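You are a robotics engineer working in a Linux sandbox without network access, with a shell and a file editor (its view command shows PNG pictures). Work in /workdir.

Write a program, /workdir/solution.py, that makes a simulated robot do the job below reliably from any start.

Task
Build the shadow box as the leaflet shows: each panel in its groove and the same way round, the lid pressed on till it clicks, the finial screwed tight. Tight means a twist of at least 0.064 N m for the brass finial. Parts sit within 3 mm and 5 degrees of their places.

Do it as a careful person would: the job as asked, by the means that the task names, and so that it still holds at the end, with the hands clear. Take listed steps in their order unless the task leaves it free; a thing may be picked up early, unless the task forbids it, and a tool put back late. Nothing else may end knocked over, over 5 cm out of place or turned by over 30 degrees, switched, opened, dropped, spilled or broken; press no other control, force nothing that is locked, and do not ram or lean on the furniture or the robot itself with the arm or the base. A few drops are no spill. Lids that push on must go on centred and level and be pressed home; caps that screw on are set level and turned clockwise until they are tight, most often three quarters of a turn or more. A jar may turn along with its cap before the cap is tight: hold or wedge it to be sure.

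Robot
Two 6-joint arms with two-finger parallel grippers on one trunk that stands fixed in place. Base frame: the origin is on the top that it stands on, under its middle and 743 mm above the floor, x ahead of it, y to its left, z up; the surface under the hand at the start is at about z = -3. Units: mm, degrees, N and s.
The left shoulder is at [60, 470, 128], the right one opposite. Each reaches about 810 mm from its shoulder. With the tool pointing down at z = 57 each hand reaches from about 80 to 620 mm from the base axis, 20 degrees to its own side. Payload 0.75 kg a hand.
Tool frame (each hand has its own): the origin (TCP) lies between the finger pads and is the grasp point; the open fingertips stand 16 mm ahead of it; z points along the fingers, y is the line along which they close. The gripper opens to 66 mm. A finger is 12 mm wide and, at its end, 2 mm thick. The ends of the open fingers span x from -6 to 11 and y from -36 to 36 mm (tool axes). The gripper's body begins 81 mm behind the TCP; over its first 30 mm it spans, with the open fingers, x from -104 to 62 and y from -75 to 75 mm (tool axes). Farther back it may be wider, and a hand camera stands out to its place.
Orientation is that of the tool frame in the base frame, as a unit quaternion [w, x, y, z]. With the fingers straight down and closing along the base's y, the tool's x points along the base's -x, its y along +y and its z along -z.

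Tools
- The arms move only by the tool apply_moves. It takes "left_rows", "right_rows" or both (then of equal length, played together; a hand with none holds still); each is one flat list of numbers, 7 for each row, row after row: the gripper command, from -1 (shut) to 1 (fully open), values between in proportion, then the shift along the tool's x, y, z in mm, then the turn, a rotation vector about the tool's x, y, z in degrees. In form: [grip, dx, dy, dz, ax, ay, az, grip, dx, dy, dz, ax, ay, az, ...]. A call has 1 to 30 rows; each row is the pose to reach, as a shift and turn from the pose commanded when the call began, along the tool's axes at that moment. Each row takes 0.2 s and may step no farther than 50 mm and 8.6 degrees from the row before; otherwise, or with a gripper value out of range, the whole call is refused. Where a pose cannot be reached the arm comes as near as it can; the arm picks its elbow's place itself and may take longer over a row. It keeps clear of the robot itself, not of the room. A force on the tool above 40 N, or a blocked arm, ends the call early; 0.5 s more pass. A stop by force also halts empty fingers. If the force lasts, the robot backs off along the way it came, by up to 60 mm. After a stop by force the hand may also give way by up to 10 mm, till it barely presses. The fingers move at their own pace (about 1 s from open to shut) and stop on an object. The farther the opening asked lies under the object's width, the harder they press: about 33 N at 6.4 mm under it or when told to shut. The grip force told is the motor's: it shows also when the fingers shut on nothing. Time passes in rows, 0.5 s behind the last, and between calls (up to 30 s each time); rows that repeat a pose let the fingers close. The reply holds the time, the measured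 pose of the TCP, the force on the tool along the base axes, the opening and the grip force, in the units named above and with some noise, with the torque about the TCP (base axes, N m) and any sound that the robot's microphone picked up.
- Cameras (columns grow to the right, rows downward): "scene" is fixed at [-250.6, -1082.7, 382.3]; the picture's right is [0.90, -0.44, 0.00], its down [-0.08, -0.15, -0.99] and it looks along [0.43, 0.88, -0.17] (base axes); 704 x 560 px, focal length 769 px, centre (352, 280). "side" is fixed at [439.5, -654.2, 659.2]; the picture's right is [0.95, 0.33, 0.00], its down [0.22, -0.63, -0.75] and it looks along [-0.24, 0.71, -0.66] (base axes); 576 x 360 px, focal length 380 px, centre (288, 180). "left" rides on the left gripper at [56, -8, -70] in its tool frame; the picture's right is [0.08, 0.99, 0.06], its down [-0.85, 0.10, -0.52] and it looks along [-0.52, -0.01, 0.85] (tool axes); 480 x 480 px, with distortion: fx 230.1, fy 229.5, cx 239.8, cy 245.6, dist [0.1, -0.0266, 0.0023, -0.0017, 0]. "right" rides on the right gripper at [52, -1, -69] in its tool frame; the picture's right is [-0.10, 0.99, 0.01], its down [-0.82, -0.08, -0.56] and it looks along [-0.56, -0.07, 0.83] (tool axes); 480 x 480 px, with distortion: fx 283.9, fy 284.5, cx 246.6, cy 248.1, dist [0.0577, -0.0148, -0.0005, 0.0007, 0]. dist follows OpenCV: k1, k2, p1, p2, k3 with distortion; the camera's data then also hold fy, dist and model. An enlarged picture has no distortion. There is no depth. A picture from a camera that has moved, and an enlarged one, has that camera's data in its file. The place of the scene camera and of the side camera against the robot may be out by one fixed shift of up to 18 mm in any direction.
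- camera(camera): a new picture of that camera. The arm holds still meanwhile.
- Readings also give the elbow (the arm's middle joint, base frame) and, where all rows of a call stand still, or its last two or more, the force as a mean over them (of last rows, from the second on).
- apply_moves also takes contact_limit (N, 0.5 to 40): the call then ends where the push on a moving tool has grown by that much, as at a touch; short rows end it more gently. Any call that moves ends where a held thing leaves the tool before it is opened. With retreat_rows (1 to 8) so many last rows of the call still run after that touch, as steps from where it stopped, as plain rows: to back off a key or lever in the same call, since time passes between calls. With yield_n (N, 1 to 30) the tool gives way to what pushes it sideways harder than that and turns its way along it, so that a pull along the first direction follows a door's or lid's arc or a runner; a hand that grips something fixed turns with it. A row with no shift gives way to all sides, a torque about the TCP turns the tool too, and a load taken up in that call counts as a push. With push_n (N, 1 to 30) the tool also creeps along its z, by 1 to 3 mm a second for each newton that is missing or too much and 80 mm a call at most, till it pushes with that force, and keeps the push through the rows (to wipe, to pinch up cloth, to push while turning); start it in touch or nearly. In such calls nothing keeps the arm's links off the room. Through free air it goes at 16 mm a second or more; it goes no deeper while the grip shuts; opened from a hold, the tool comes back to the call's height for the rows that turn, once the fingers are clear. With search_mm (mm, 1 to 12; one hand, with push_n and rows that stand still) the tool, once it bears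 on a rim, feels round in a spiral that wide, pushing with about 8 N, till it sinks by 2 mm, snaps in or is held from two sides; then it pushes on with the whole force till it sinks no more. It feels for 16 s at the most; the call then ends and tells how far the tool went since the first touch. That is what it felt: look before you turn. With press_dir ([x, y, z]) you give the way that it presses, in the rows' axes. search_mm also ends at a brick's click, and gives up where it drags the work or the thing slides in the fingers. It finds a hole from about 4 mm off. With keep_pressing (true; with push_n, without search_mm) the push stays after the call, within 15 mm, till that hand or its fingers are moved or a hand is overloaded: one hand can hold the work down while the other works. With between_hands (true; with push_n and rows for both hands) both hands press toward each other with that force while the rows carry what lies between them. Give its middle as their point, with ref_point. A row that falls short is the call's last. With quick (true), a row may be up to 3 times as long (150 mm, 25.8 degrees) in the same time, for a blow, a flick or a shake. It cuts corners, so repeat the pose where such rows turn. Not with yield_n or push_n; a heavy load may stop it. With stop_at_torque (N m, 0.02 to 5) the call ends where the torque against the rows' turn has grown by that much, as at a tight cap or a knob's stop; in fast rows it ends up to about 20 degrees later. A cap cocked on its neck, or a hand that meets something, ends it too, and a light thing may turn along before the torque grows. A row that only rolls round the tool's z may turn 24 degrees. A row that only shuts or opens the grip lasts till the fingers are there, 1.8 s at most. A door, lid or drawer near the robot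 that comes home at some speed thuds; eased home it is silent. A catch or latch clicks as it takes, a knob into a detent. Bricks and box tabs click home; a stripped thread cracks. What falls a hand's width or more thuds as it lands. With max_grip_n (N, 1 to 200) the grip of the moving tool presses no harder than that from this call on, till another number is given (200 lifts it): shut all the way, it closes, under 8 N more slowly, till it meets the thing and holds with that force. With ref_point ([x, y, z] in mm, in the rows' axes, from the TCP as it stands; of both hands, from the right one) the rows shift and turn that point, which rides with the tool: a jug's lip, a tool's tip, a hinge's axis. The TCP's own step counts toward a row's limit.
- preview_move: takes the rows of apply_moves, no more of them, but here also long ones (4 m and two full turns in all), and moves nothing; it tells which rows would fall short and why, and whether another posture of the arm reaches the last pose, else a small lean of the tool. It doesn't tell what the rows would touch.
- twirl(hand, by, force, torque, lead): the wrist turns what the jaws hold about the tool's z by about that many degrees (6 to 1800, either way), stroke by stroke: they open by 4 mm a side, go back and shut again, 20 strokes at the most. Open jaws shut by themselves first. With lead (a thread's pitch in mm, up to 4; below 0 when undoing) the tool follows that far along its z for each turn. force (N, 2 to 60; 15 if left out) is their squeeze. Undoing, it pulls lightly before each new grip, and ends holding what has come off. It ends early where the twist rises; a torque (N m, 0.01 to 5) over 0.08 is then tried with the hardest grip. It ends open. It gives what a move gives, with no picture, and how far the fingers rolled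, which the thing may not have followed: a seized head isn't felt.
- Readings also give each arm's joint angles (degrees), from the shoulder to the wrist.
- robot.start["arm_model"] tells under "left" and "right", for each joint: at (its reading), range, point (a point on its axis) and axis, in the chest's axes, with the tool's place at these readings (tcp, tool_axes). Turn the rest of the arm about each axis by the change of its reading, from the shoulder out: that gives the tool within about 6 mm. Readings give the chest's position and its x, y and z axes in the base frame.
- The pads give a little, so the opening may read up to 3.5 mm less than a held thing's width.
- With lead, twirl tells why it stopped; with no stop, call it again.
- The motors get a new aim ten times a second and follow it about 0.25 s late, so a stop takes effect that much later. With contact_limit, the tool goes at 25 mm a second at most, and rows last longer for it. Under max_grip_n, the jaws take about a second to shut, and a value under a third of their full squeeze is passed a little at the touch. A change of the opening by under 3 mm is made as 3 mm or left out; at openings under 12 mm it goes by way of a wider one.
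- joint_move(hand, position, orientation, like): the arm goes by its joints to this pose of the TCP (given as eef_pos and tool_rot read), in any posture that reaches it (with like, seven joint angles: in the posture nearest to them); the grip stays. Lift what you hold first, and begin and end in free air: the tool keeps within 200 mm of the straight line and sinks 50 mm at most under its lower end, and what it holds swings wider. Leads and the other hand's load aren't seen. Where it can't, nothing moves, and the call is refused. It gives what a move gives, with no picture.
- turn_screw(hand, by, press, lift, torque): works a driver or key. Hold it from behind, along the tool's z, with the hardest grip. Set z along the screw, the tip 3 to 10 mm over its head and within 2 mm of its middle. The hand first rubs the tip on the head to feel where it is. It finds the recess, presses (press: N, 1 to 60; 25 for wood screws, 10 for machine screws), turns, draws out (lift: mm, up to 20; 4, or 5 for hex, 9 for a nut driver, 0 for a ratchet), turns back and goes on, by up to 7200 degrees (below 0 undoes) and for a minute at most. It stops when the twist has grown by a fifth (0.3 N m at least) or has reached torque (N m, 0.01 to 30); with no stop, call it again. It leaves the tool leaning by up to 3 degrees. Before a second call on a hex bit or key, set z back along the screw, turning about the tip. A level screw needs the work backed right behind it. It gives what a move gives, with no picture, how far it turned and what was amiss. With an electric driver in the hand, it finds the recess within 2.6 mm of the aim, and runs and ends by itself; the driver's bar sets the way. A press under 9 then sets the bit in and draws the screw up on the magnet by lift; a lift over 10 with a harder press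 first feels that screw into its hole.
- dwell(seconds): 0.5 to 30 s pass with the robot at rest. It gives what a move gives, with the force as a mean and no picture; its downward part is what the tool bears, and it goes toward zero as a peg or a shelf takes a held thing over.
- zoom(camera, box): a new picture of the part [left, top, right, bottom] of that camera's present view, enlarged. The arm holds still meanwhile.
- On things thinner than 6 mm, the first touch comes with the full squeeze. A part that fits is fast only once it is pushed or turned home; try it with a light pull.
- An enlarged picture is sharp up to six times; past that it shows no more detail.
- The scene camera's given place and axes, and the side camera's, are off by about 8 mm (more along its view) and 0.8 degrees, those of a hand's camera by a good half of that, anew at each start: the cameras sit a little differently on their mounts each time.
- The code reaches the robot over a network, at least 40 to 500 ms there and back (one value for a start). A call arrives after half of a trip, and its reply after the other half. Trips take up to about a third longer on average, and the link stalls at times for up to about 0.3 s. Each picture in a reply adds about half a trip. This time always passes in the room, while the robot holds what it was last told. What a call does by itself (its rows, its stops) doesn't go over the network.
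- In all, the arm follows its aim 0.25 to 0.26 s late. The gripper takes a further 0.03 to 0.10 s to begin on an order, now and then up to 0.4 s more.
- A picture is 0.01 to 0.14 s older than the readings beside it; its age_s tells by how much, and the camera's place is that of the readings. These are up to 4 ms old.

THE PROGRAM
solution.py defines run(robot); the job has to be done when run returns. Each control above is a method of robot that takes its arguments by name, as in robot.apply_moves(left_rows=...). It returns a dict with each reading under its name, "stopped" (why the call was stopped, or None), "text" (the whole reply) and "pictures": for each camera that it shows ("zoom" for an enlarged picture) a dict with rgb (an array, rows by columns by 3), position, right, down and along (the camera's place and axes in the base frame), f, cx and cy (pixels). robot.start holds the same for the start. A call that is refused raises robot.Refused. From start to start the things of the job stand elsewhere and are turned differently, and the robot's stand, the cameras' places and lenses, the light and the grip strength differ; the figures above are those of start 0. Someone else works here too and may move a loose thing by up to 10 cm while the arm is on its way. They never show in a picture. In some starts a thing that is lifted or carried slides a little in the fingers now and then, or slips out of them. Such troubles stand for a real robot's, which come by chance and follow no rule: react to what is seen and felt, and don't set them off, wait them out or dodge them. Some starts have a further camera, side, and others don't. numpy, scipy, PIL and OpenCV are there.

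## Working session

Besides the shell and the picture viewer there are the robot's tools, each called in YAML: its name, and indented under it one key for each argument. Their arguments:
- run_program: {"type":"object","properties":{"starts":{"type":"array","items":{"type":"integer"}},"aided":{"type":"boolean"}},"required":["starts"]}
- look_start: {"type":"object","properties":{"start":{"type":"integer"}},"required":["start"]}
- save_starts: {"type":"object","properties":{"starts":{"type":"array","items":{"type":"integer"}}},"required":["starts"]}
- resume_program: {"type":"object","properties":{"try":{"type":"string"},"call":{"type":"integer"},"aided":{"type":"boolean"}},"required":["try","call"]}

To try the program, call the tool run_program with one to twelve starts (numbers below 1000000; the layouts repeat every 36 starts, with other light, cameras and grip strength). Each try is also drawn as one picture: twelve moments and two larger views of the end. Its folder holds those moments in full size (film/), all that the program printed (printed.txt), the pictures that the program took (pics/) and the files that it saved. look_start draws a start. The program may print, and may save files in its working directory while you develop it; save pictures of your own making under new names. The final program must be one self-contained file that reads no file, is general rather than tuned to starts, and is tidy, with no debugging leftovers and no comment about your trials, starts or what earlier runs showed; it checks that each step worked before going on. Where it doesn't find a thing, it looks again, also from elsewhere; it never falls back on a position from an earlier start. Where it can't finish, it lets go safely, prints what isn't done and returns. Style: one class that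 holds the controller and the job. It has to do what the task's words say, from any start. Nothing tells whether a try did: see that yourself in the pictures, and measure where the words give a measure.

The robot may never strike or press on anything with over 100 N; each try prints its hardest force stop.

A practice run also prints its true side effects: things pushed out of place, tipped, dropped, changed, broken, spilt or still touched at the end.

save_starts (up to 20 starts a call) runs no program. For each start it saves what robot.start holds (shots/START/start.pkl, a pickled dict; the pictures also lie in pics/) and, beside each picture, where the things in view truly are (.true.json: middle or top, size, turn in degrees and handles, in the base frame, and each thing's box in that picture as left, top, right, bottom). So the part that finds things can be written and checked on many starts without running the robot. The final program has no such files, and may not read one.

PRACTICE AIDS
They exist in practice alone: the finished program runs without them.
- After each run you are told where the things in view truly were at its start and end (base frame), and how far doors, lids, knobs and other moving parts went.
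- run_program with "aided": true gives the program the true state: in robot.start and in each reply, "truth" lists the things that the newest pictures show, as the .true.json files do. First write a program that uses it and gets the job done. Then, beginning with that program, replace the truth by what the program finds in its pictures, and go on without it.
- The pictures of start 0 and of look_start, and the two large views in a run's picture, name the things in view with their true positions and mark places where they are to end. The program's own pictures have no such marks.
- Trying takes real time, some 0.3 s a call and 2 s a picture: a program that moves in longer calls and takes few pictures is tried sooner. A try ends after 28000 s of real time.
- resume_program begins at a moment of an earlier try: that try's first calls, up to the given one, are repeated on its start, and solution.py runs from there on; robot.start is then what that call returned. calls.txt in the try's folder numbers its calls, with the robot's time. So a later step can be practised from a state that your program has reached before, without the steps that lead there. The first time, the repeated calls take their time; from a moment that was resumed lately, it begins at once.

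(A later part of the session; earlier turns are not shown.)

```bash
cd /workdir && wc -l src/*.py && cat src/a_geometry.py src/b_shapes.py
```

```text
  156 src/a_geometry.py
  135 src/b_shapes.py
  159 src/c_vision.py
  334 src/d_estimate.py
  262 src/e_motion.py
  314 src/f_job.py
  216 src/g_top.py
   70 src/h_run.py
 1646 total
"""Builds the shadow box: six panels into their grooves, the lid pressed on, the finial screwed tight.

Every part is a union of convex solids whose edges are fitted to the hand cameras' pictures. All
sightings go into one least-squares estimate, which also yields the errors of the joint readings and
of the camera mounts. One hand carries a part while the other hand's camera watches it.

Lengths are in mm and poses are 4 x 4 matrices. Angles are in degrees, except in twists
(a shift and a rotation vector in radians, six numbers).
"""
import itertools
from functools import lru_cache, partial
from types import SimpleNamespace as Record

import cv2
import numpy as np
from numpy.linalg import inv, norm
from scipy import ndimage
from scipy.linalg import block_diag
from scipy.optimize import linear_sum_assignment
from scipy.spatial import ConvexHull
from scipy.spatial.transform import Rotation

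# ---------------------------------------------------------------------------------------- poses


def shift(x=0.0, y=0.0, z=0.0):
    offset = np.stack(np.broadcast_arrays(x, y, z), -1)
    pose = np.tile(np.eye(4), offset.shape[:-1] + (1, 1))
    pose[..., :3, 3] = offset
    return pose


def turn(i, j, degrees):
    pose = shift(np.zeros(np.shape(degrees)))
    pose[..., i, i] = pose[..., j, j] = np.cos(np.radians(degrees))
    pose[..., j, i] = np.sin(np.radians(degrees))
    pose[..., i, j] = -pose[..., j, i]
    return pose


rx, ry, rz = partial(turn, 1, 2), partial(turn, 2, 0), partial(turn, 0, 1)
DOWN = ry(180)
UP = np.array([0, 0, 1.0])


def apply(pose, points):
    """Points taken through a pose, or through each of a stack of poses."""
    offset = pose[:3, 3] if pose.ndim == 2 else pose[..., None, :3, 3]
    return np.asarray(points, float) @ np.swapaxes(pose[..., :3, :3], -1, -2) + offset


def twist(goal, pose):
    """The shift and the turn about its own origin that take pose to goal."""
    return np.r_[goal[:3, 3] - pose[:3, 3], Rotation.from_matrix(goal[:3, :3] @ pose[:3, :3].T).as_rotvec()]


def nudge(pose, step):
    moved = shift(*(pose[:3, 3] + step[:3]))
    moved[:3, :3] = cv2.Rodrigues(np.asarray(step[3:], float))[0] @ pose[:3, :3]
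    return moved


def swing(axes, pivots, point):
    """Twists at a point (columns) for one radian about each of some axes."""
    return np.hstack([np.cross(axes, point - pivots), axes]).T


def unit(vectors):
    return vectors / norm(vectors, axis=-1, keepdims=True)


def angle(a, b):
    return np.degrees(np.arccos(np.clip((unit(a) * unit(b)).sum(-1), -1, 1)))


def heading(pose):
    return np.degrees(np.arctan2(pose[..., 1, 0], pose[..., 0, 0]))


def lean(pose):
    return angle(pose[..., :3, 2], UP)


def grid(*values):
    return [a.ravel() for a in np.meshgrid(*values, indexing='ij')]


# ---------------------------------------------------------------------------------------- the arms

SIDES = {'left': 1, 'right': -1}
UPPER_ARM, FOREARM, HAND = np.hypot(300, 60), 300.0, 199.7
BEND = np.degrees(np.arctan2(60, 300))
JOINT_LOW = np.array([-150, -45, 28, -110, 12, -168])
JOINT_HIGH = np.array([150, 63, 168, 110, 119, 168])
RAISED = np.array([0, -3, 68, 0, 108, 0])
STROKE = 158  # the tool rolls so far either way when it screws
EMPTY = 0.5  # shut fingers read less than this
NARROW = 13  # an opening at which the fingers hide little
SAG = np.array([0, -0.17, -0.13, -0.6, -0.6, 0])  # degrees of command per N m of weight
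FRICTION = np.array([0.3, 0.45, 0.35, 0.08, 0.05, 0.2])  # degrees by which a joint trails its command


def links(shoulder, q):
    """Frames of the waist, upper arm, forearm, forearm roll, wrist and tool for joint angles q."""
    q = np.moveaxis(q, -1, 0)
    waist = shift(*shoulder) @ rz(q[0])
    upper = waist @ ry(q[1])
    fore = upper @ shift(60, 0, 300) @ ry(q[2])
    roll = fore @ shift(z=FOREARM) @ rz(q[3])
    wrist = roll @ ry(q[4])
    return np.array([waist, upper, fore, roll, wrist, wrist @ shift(z=HAND) @ rz(q[5])])


def joint_axes(frames):
    return frames[range(6), :3, [2, 1, 1, 2, 1, 2]], frames[:, :3, 3]


def solve_joints(shoulder, tool):
    """Joint angles for a tool pose, elbow up. Beyond reach the elbow comes out straight."""
    wrist = tool[..., :3, 3] - HAND * tool[..., :3, 2] - shoulder
    span = norm(wrist, axis=-1)
    waist = np.degrees(np.arctan2(wrist[..., 1], wrist[..., 0]))
    slope, at_shoulder, at_wrist = np.degrees(np.arccos(np.clip([
        wrist[..., 2] / span,
        (span ** 2 + UPPER_ARM ** 2 - FOREARM ** 2) / (2 * span * UPPER_ARM),
        (span ** 2 + FOREARM ** 2 - UPPER_ARM ** 2) / (2 * span * FOREARM)], -1, 1)))
    rest = ry(-slope - at_wrist) @ rz(-waist) @ tool
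    return np.stack([waist, slope - at_shoulder - BEND, at_shoulder + at_wrist + BEND, *np.degrees([
        np.arctan2(rest[..., 1, 2], rest[..., 0, 2]), np.arccos(np.clip(rest[..., 2, 2], -1, 1)),
        np.arctan2(rest[..., 2, 1], -rest[..., 2, 0])])], -1)


def within_limits(q):
    return ((q > JOINT_LOW) & (q < JOINT_HIGH)).all(-1)


def weight_torques(frames):
    axes, pivots = joint_axes(frames)
    torques = np.zeros(6)
    for link, kg, middle in (1, 0.8, (30, 0, 150)), (2, 0.75, (0, 0, 150)), (5, 0.9, (-8, 0, -110)):
        torques[:link + 1] -= 9.8e-3 * kg * swing(axes, pivots, apply(frames[link], middle))[2, :link + 1]
    return torques


def arm_balls(frames, opening):
    """Balls (middles, radii) that cover an arm; the last ones are those of the hand."""
    hand = [(0, 0, -150, 38), (0, 0, -100, 35), (48, 0, -88, 30), (-78, 0, -110, 36), (-40, 0, -130, 35)]
    for side in 1, -1:
        hand += [(0, 50 * side, -100, 30)]
        hand += [(x, side * (opening / 2 + y), z, r) for x, y, z, r in
                 ((2, 2, 11, 5), (2, 5, 0, 8), (0, 11, -20, 14), (0, 18, -50, 24))]
    groups = ((1, [(0, 0, 220, 32), (0, 0, 295, 30)]), (2, [(0, 0, z, 38) for z in range(0, 301, 60)]), (5, hand))
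    return (np.concatenate([apply(frames[link], np.array(balls)[:, :3]) for link, balls in groups], -2),
            np.array([ball[3] for _, balls in groups for ball in balls]))


# ---------------------------------------------------------------------------------------- shapes

# Colours against the table's: warmth, its fall with lightness, magenta, their spread; lightness, its spread.
PAINTS = np.array([
    [0.13, 0.0, 0.0, 0.09, 0.2, 0.3],
    [0.41, 0.25, -0.045, 0.15, 0.0, 1.5],
    [0.66, 0.2, 0.0, 0.18, 0.0, 1.5],
    [0.95, 0.0, 0.44, 0.35, 0.0, 9.0],
    [1.12, 0.0, -0.27, 0.32, 0.0, 9.0],
    [0.1, 0.0, 0.0, 0.3, -1.3, 0.45],
    [-0.48, 0.0, 0.08, 0.25, -0.9, 0.7],
    [0.19, 0.25, -0.02, 0.16, 0.0, 0.7],
    [0.05, 0.0, -0.3, 0.2, -0.8, 0.7],
    [0.6, 0.15, 0.02, 0.24, -0.8, 0.45],
    [0.0, 0.0, -0.02, 0.15, 0.1, 0.45],
    [0.5, 0.0, -0.1, 0.4, 0.0, 0.6]])
PAPER, WOOD, OAK, RED, BRASS, BLACK, NAVY, WHITE, GREEN, BROWN, FROST, YELLOW = range(len(PAINTS))

# Nominal sizes; the kit's common scale is measured.
CASE_TOP, CASE_FLOOR, CASE_INNER, CASE_OUTER, CASE_DEPTH = 112.2, 10.7, 70.75, 77.8, 35.5
GROOVES = 27.5 - 11 * np.arange(6)
PANEL_HALF, PANEL_HEIGHT, PANEL_TOP_IN_SLOT = 70.0, 100.0, 103.2
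SLOT_ROWS = ((-25, 25, 75), (-75, -25, 25), (5, 45, 85), (-85, -45, -5))
LID_SKIRT, GABLE_TOP, STUD_TOP = 7.0, 45.0, 51.6
LID_SEAT = CASE_TOP - LID_SKIRT
FINIAL_RADIUS, FINIAL_FOOT = 10.0, 8.0
TIGHT = 0.064  # N m


def box(xs, ys, zs):
    return np.array(list(itertools.product(xs, ys, zs)), float)


def prism(outline, axis, ends):
    return np.vstack([np.insert(np.array(outline, float), axis, end, 1) for end in ends])


def ring(radius, sides=20):
    return radius * rz(np.arange(sides) * 360 / sides)[:, :2, 0]


def both(half):
    return -half, half


def solid(corners, paint=BLACK):
    planes = ConvexHull(corners).equations
    planes = planes[np.unique(np.round(planes, 3) + 0.0, axis=0, return_index=True)[1]]
    on = (np.abs(corners @ planes[:, :3].T + planes[:, 3]) < 1e-3).astype(int)
    return Record(corners=corners, planes=planes, paint=paint, edges=corners[np.argwhere(np.tril(on @ on.T > 1, -1))])


def case_shape():
    """Origin under its middle, the back wall at +y. The ribs come last."""
    walls = (CASE_FLOOR, CASE_TOP)
    parts = [box(both(88), both(45.9), (0, CASE_FLOOR)), box(both(CASE_INNER), (31.5, CASE_DEPTH), walls)]
    parts += [box((side * CASE_INNER, side * CASE_OUTER), both(CASE_DEPTH), walls) for side in (1, -1)]
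    for side, middle in itertools.product((1, -1), range(-33, 34, 11)):
        outline = [(np.clip(middle + y, -CASE_DEPTH, 32), z)
                   for half, z in ((3.63, CASE_FLOOR), (3.63, CASE_TOP - 6.4), (1.63, CASE_TOP)) for y in both(half)]
        parts.append(prism(outline + [(-CASE_DEPTH, CASE_TOP)] * (middle == -33), 0, (side * 65.7, side * CASE_INNER)))
    return [solid(part, WOOD) for part in parts]


def panel_shape(paint, sill, *figures):
    """Origin in the middle of its top edge, the front at -y. Figures stand on the frame's sill."""
    parts = [box(both(70), both(1.5), (89, 100)), box(both(70), both(1.5), (0, sill))]
    parts += [box((side * 61, side * 70), both(1.5), (sill, 89)) for side in (1, -1)]
    parts += [prism(np.reshape(figure, (-1, 2)), 1, both(1.5)) for figure in figures]
    return [solid(part - [0, 0, PANEL_HEIGHT], paint) for part in parts]


def fir(x, height):
    return [np.array([(-half, foot), (0, tip), (half, foot)]) * height + (x, 18)
            for half, foot, tip in ((0.29, 0.07, 0.65), (0.22, 0.35, 0.85), (0.14, 0.62, 1))]


def lid_shape():
    """Origin in the middle of the skirt's lower rim."""
    plate, skirt = (LID_SKIRT, 12), (0, LID_SKIRT)
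    parts = [box(both(62), both(9), plate)]
    for side in 1, -1:
        parts += [box(both(82.6), (side * 30, side * 40.1), plate), box((side * 62, side * 82.6), both(30), plate),
                  box(both(82.6), (side * 36.1, side * 40.1), skirt), box((side * 78.6, side * 82.6), both(36.1), skirt)]
    gable = prism([(x, z) for half, z in ((76, 12), (76, 16), (11, GABLE_TOP)) for x in both(half)], 1, both(6))
    stud = prism(ring(2.45, 10), 2, (GABLE_TOP, STUD_TOP))
    return [solid(gable, RED), solid(stud, BRASS)] + [solid(part, WOOD) for part in parts]


def finial_shape():
    """Origin in the middle of its barrel, the point at +z."""
    rings = [prism(ring(r), 2, [z]) for r, z in ((FINIAL_RADIUS, -FINIAL_FOOT), (FINIAL_RADIUS, 8), (4.85, 13), (1, 22))]
    return [solid(np.vstack(pair), BRASS) for pair in zip(rings, rings[1:])]


def leaflet_shape():
    """Origin under the middle of its front edge; it leans toward +y. The plan view is printed low on the right."""
    plan = prism([(z * 135 / 265 - y, z) for z in (10, 75) for y in (0, 0.2)], 0, (60, 190))
    return [solid(prism([(0, 0), (135, 265), (193, 0)], 0, both(210)), PAPER), solid(plan, OAK)]


@lru_cache(None)
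def finger_shape(opening):
    sections = (((-0.5, 9.3), (-0.8, 1), 15), ((-12.8, 16.4), (2.5, 16.3), -20), ((-24, 22.5), (5, 30), -50))
    return [solid(np.vstack([box(xs, side * np.add(ys, opening / 2), [z]) for xs, ys, z in pair]))
            for pair in zip(sections, sections[1:]) for side in (1, -1)]


# From the back groove to the front one, each as the leaflet shows it from the front.
PANELS = {
    'sky panel': [solid(box(both(70), both(1.5), (-100, 0)), NAVY),
                  solid(prism(ring(7.3, 12) + (33, -22.2), 1, (-1.51, -1.5)), YELLOW)],
    'hills panel': panel_shape(WHITE, 48, (-61, 48, -61, 63, -50, 66.5, -36, 69, -22, 65.5, 8, 48),
                               (6, 48, 28, 56.5, 46, 60, 61, 57.5, 61, 48)),
    'village panel': panel_shape(RED, 28, (-41, 28, -41, 43.5, -30, 51.5, -19, 43.5, -19, 28),
                                 (-14, 28, -14, 49, -4, 57, 6, 49, 6, 28), (14, 28, 14, 60, 19.5, 80, 25, 60, 25, 28),
                                 (25, 28, 25, 44, 36, 52.5, 48, 44, 48, 28)),
    'forest panel': panel_shape(GREEN, 18, *fir(-50, 58), *fir(-32.3, 26.5), *fir(52, 40)),
    'stag panel': panel_shape(BROWN, 10, (-9, 22, -9, 31, -5, 32.5, 14.5, 32.5, 14.5, 22),
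                              (9.5, 32.5, 12.5, 39.5, 16, 41.5, 21.5, 39.5, 21.5, 35.5, 14.5, 32.5),
                              (12.5, 39.5, 8, 48, 10, 49, 15, 41), (14, 41, 16.7, 49, 19, 48, 16.5, 41),
                              *[(x - 1.6, 10, x - 1.6, 22, x + 1.6, 22, x + 1.6, 10) for x in (-7.3, -2.2, 7, 12.7)]),
    'clear pane': [solid(box(both(70), both(1.5), (-11, 0)), FROST)],
}
HAND_BODY = [solid(box(both(22), both(72), (-112, -83))), solid(box((-104, 62), both(24), (-135, -83))),
             solid(box(both(28), both(32), (-230, -110)))]
# The robot's own mast and arm bases, and the nearest that a wall behind the left base can be.
FIXTURES = [solid(prism(ring(55, 8), 2, (-20, 110))),
            solid(np.vstack([box(both(25), both(25), [100]), box((-350, -150), both(25), [600])]))]
FIXTURES += [solid(part * [1, side, 1]) for side in (1, -1) for part in (
    box((-155, 166), (362, 578), (-20, 8)), box((-130, 0), (412, 528), (0, 75)),
    prism(ring(66, 12) + (60, 470), 2, (0, 150)))]
FIXTURES += [solid(apply(shift(166, 595) @ rz(yaw), box(both(900), (0, 400), both(900)))) for yaw in (0, -14)]
```

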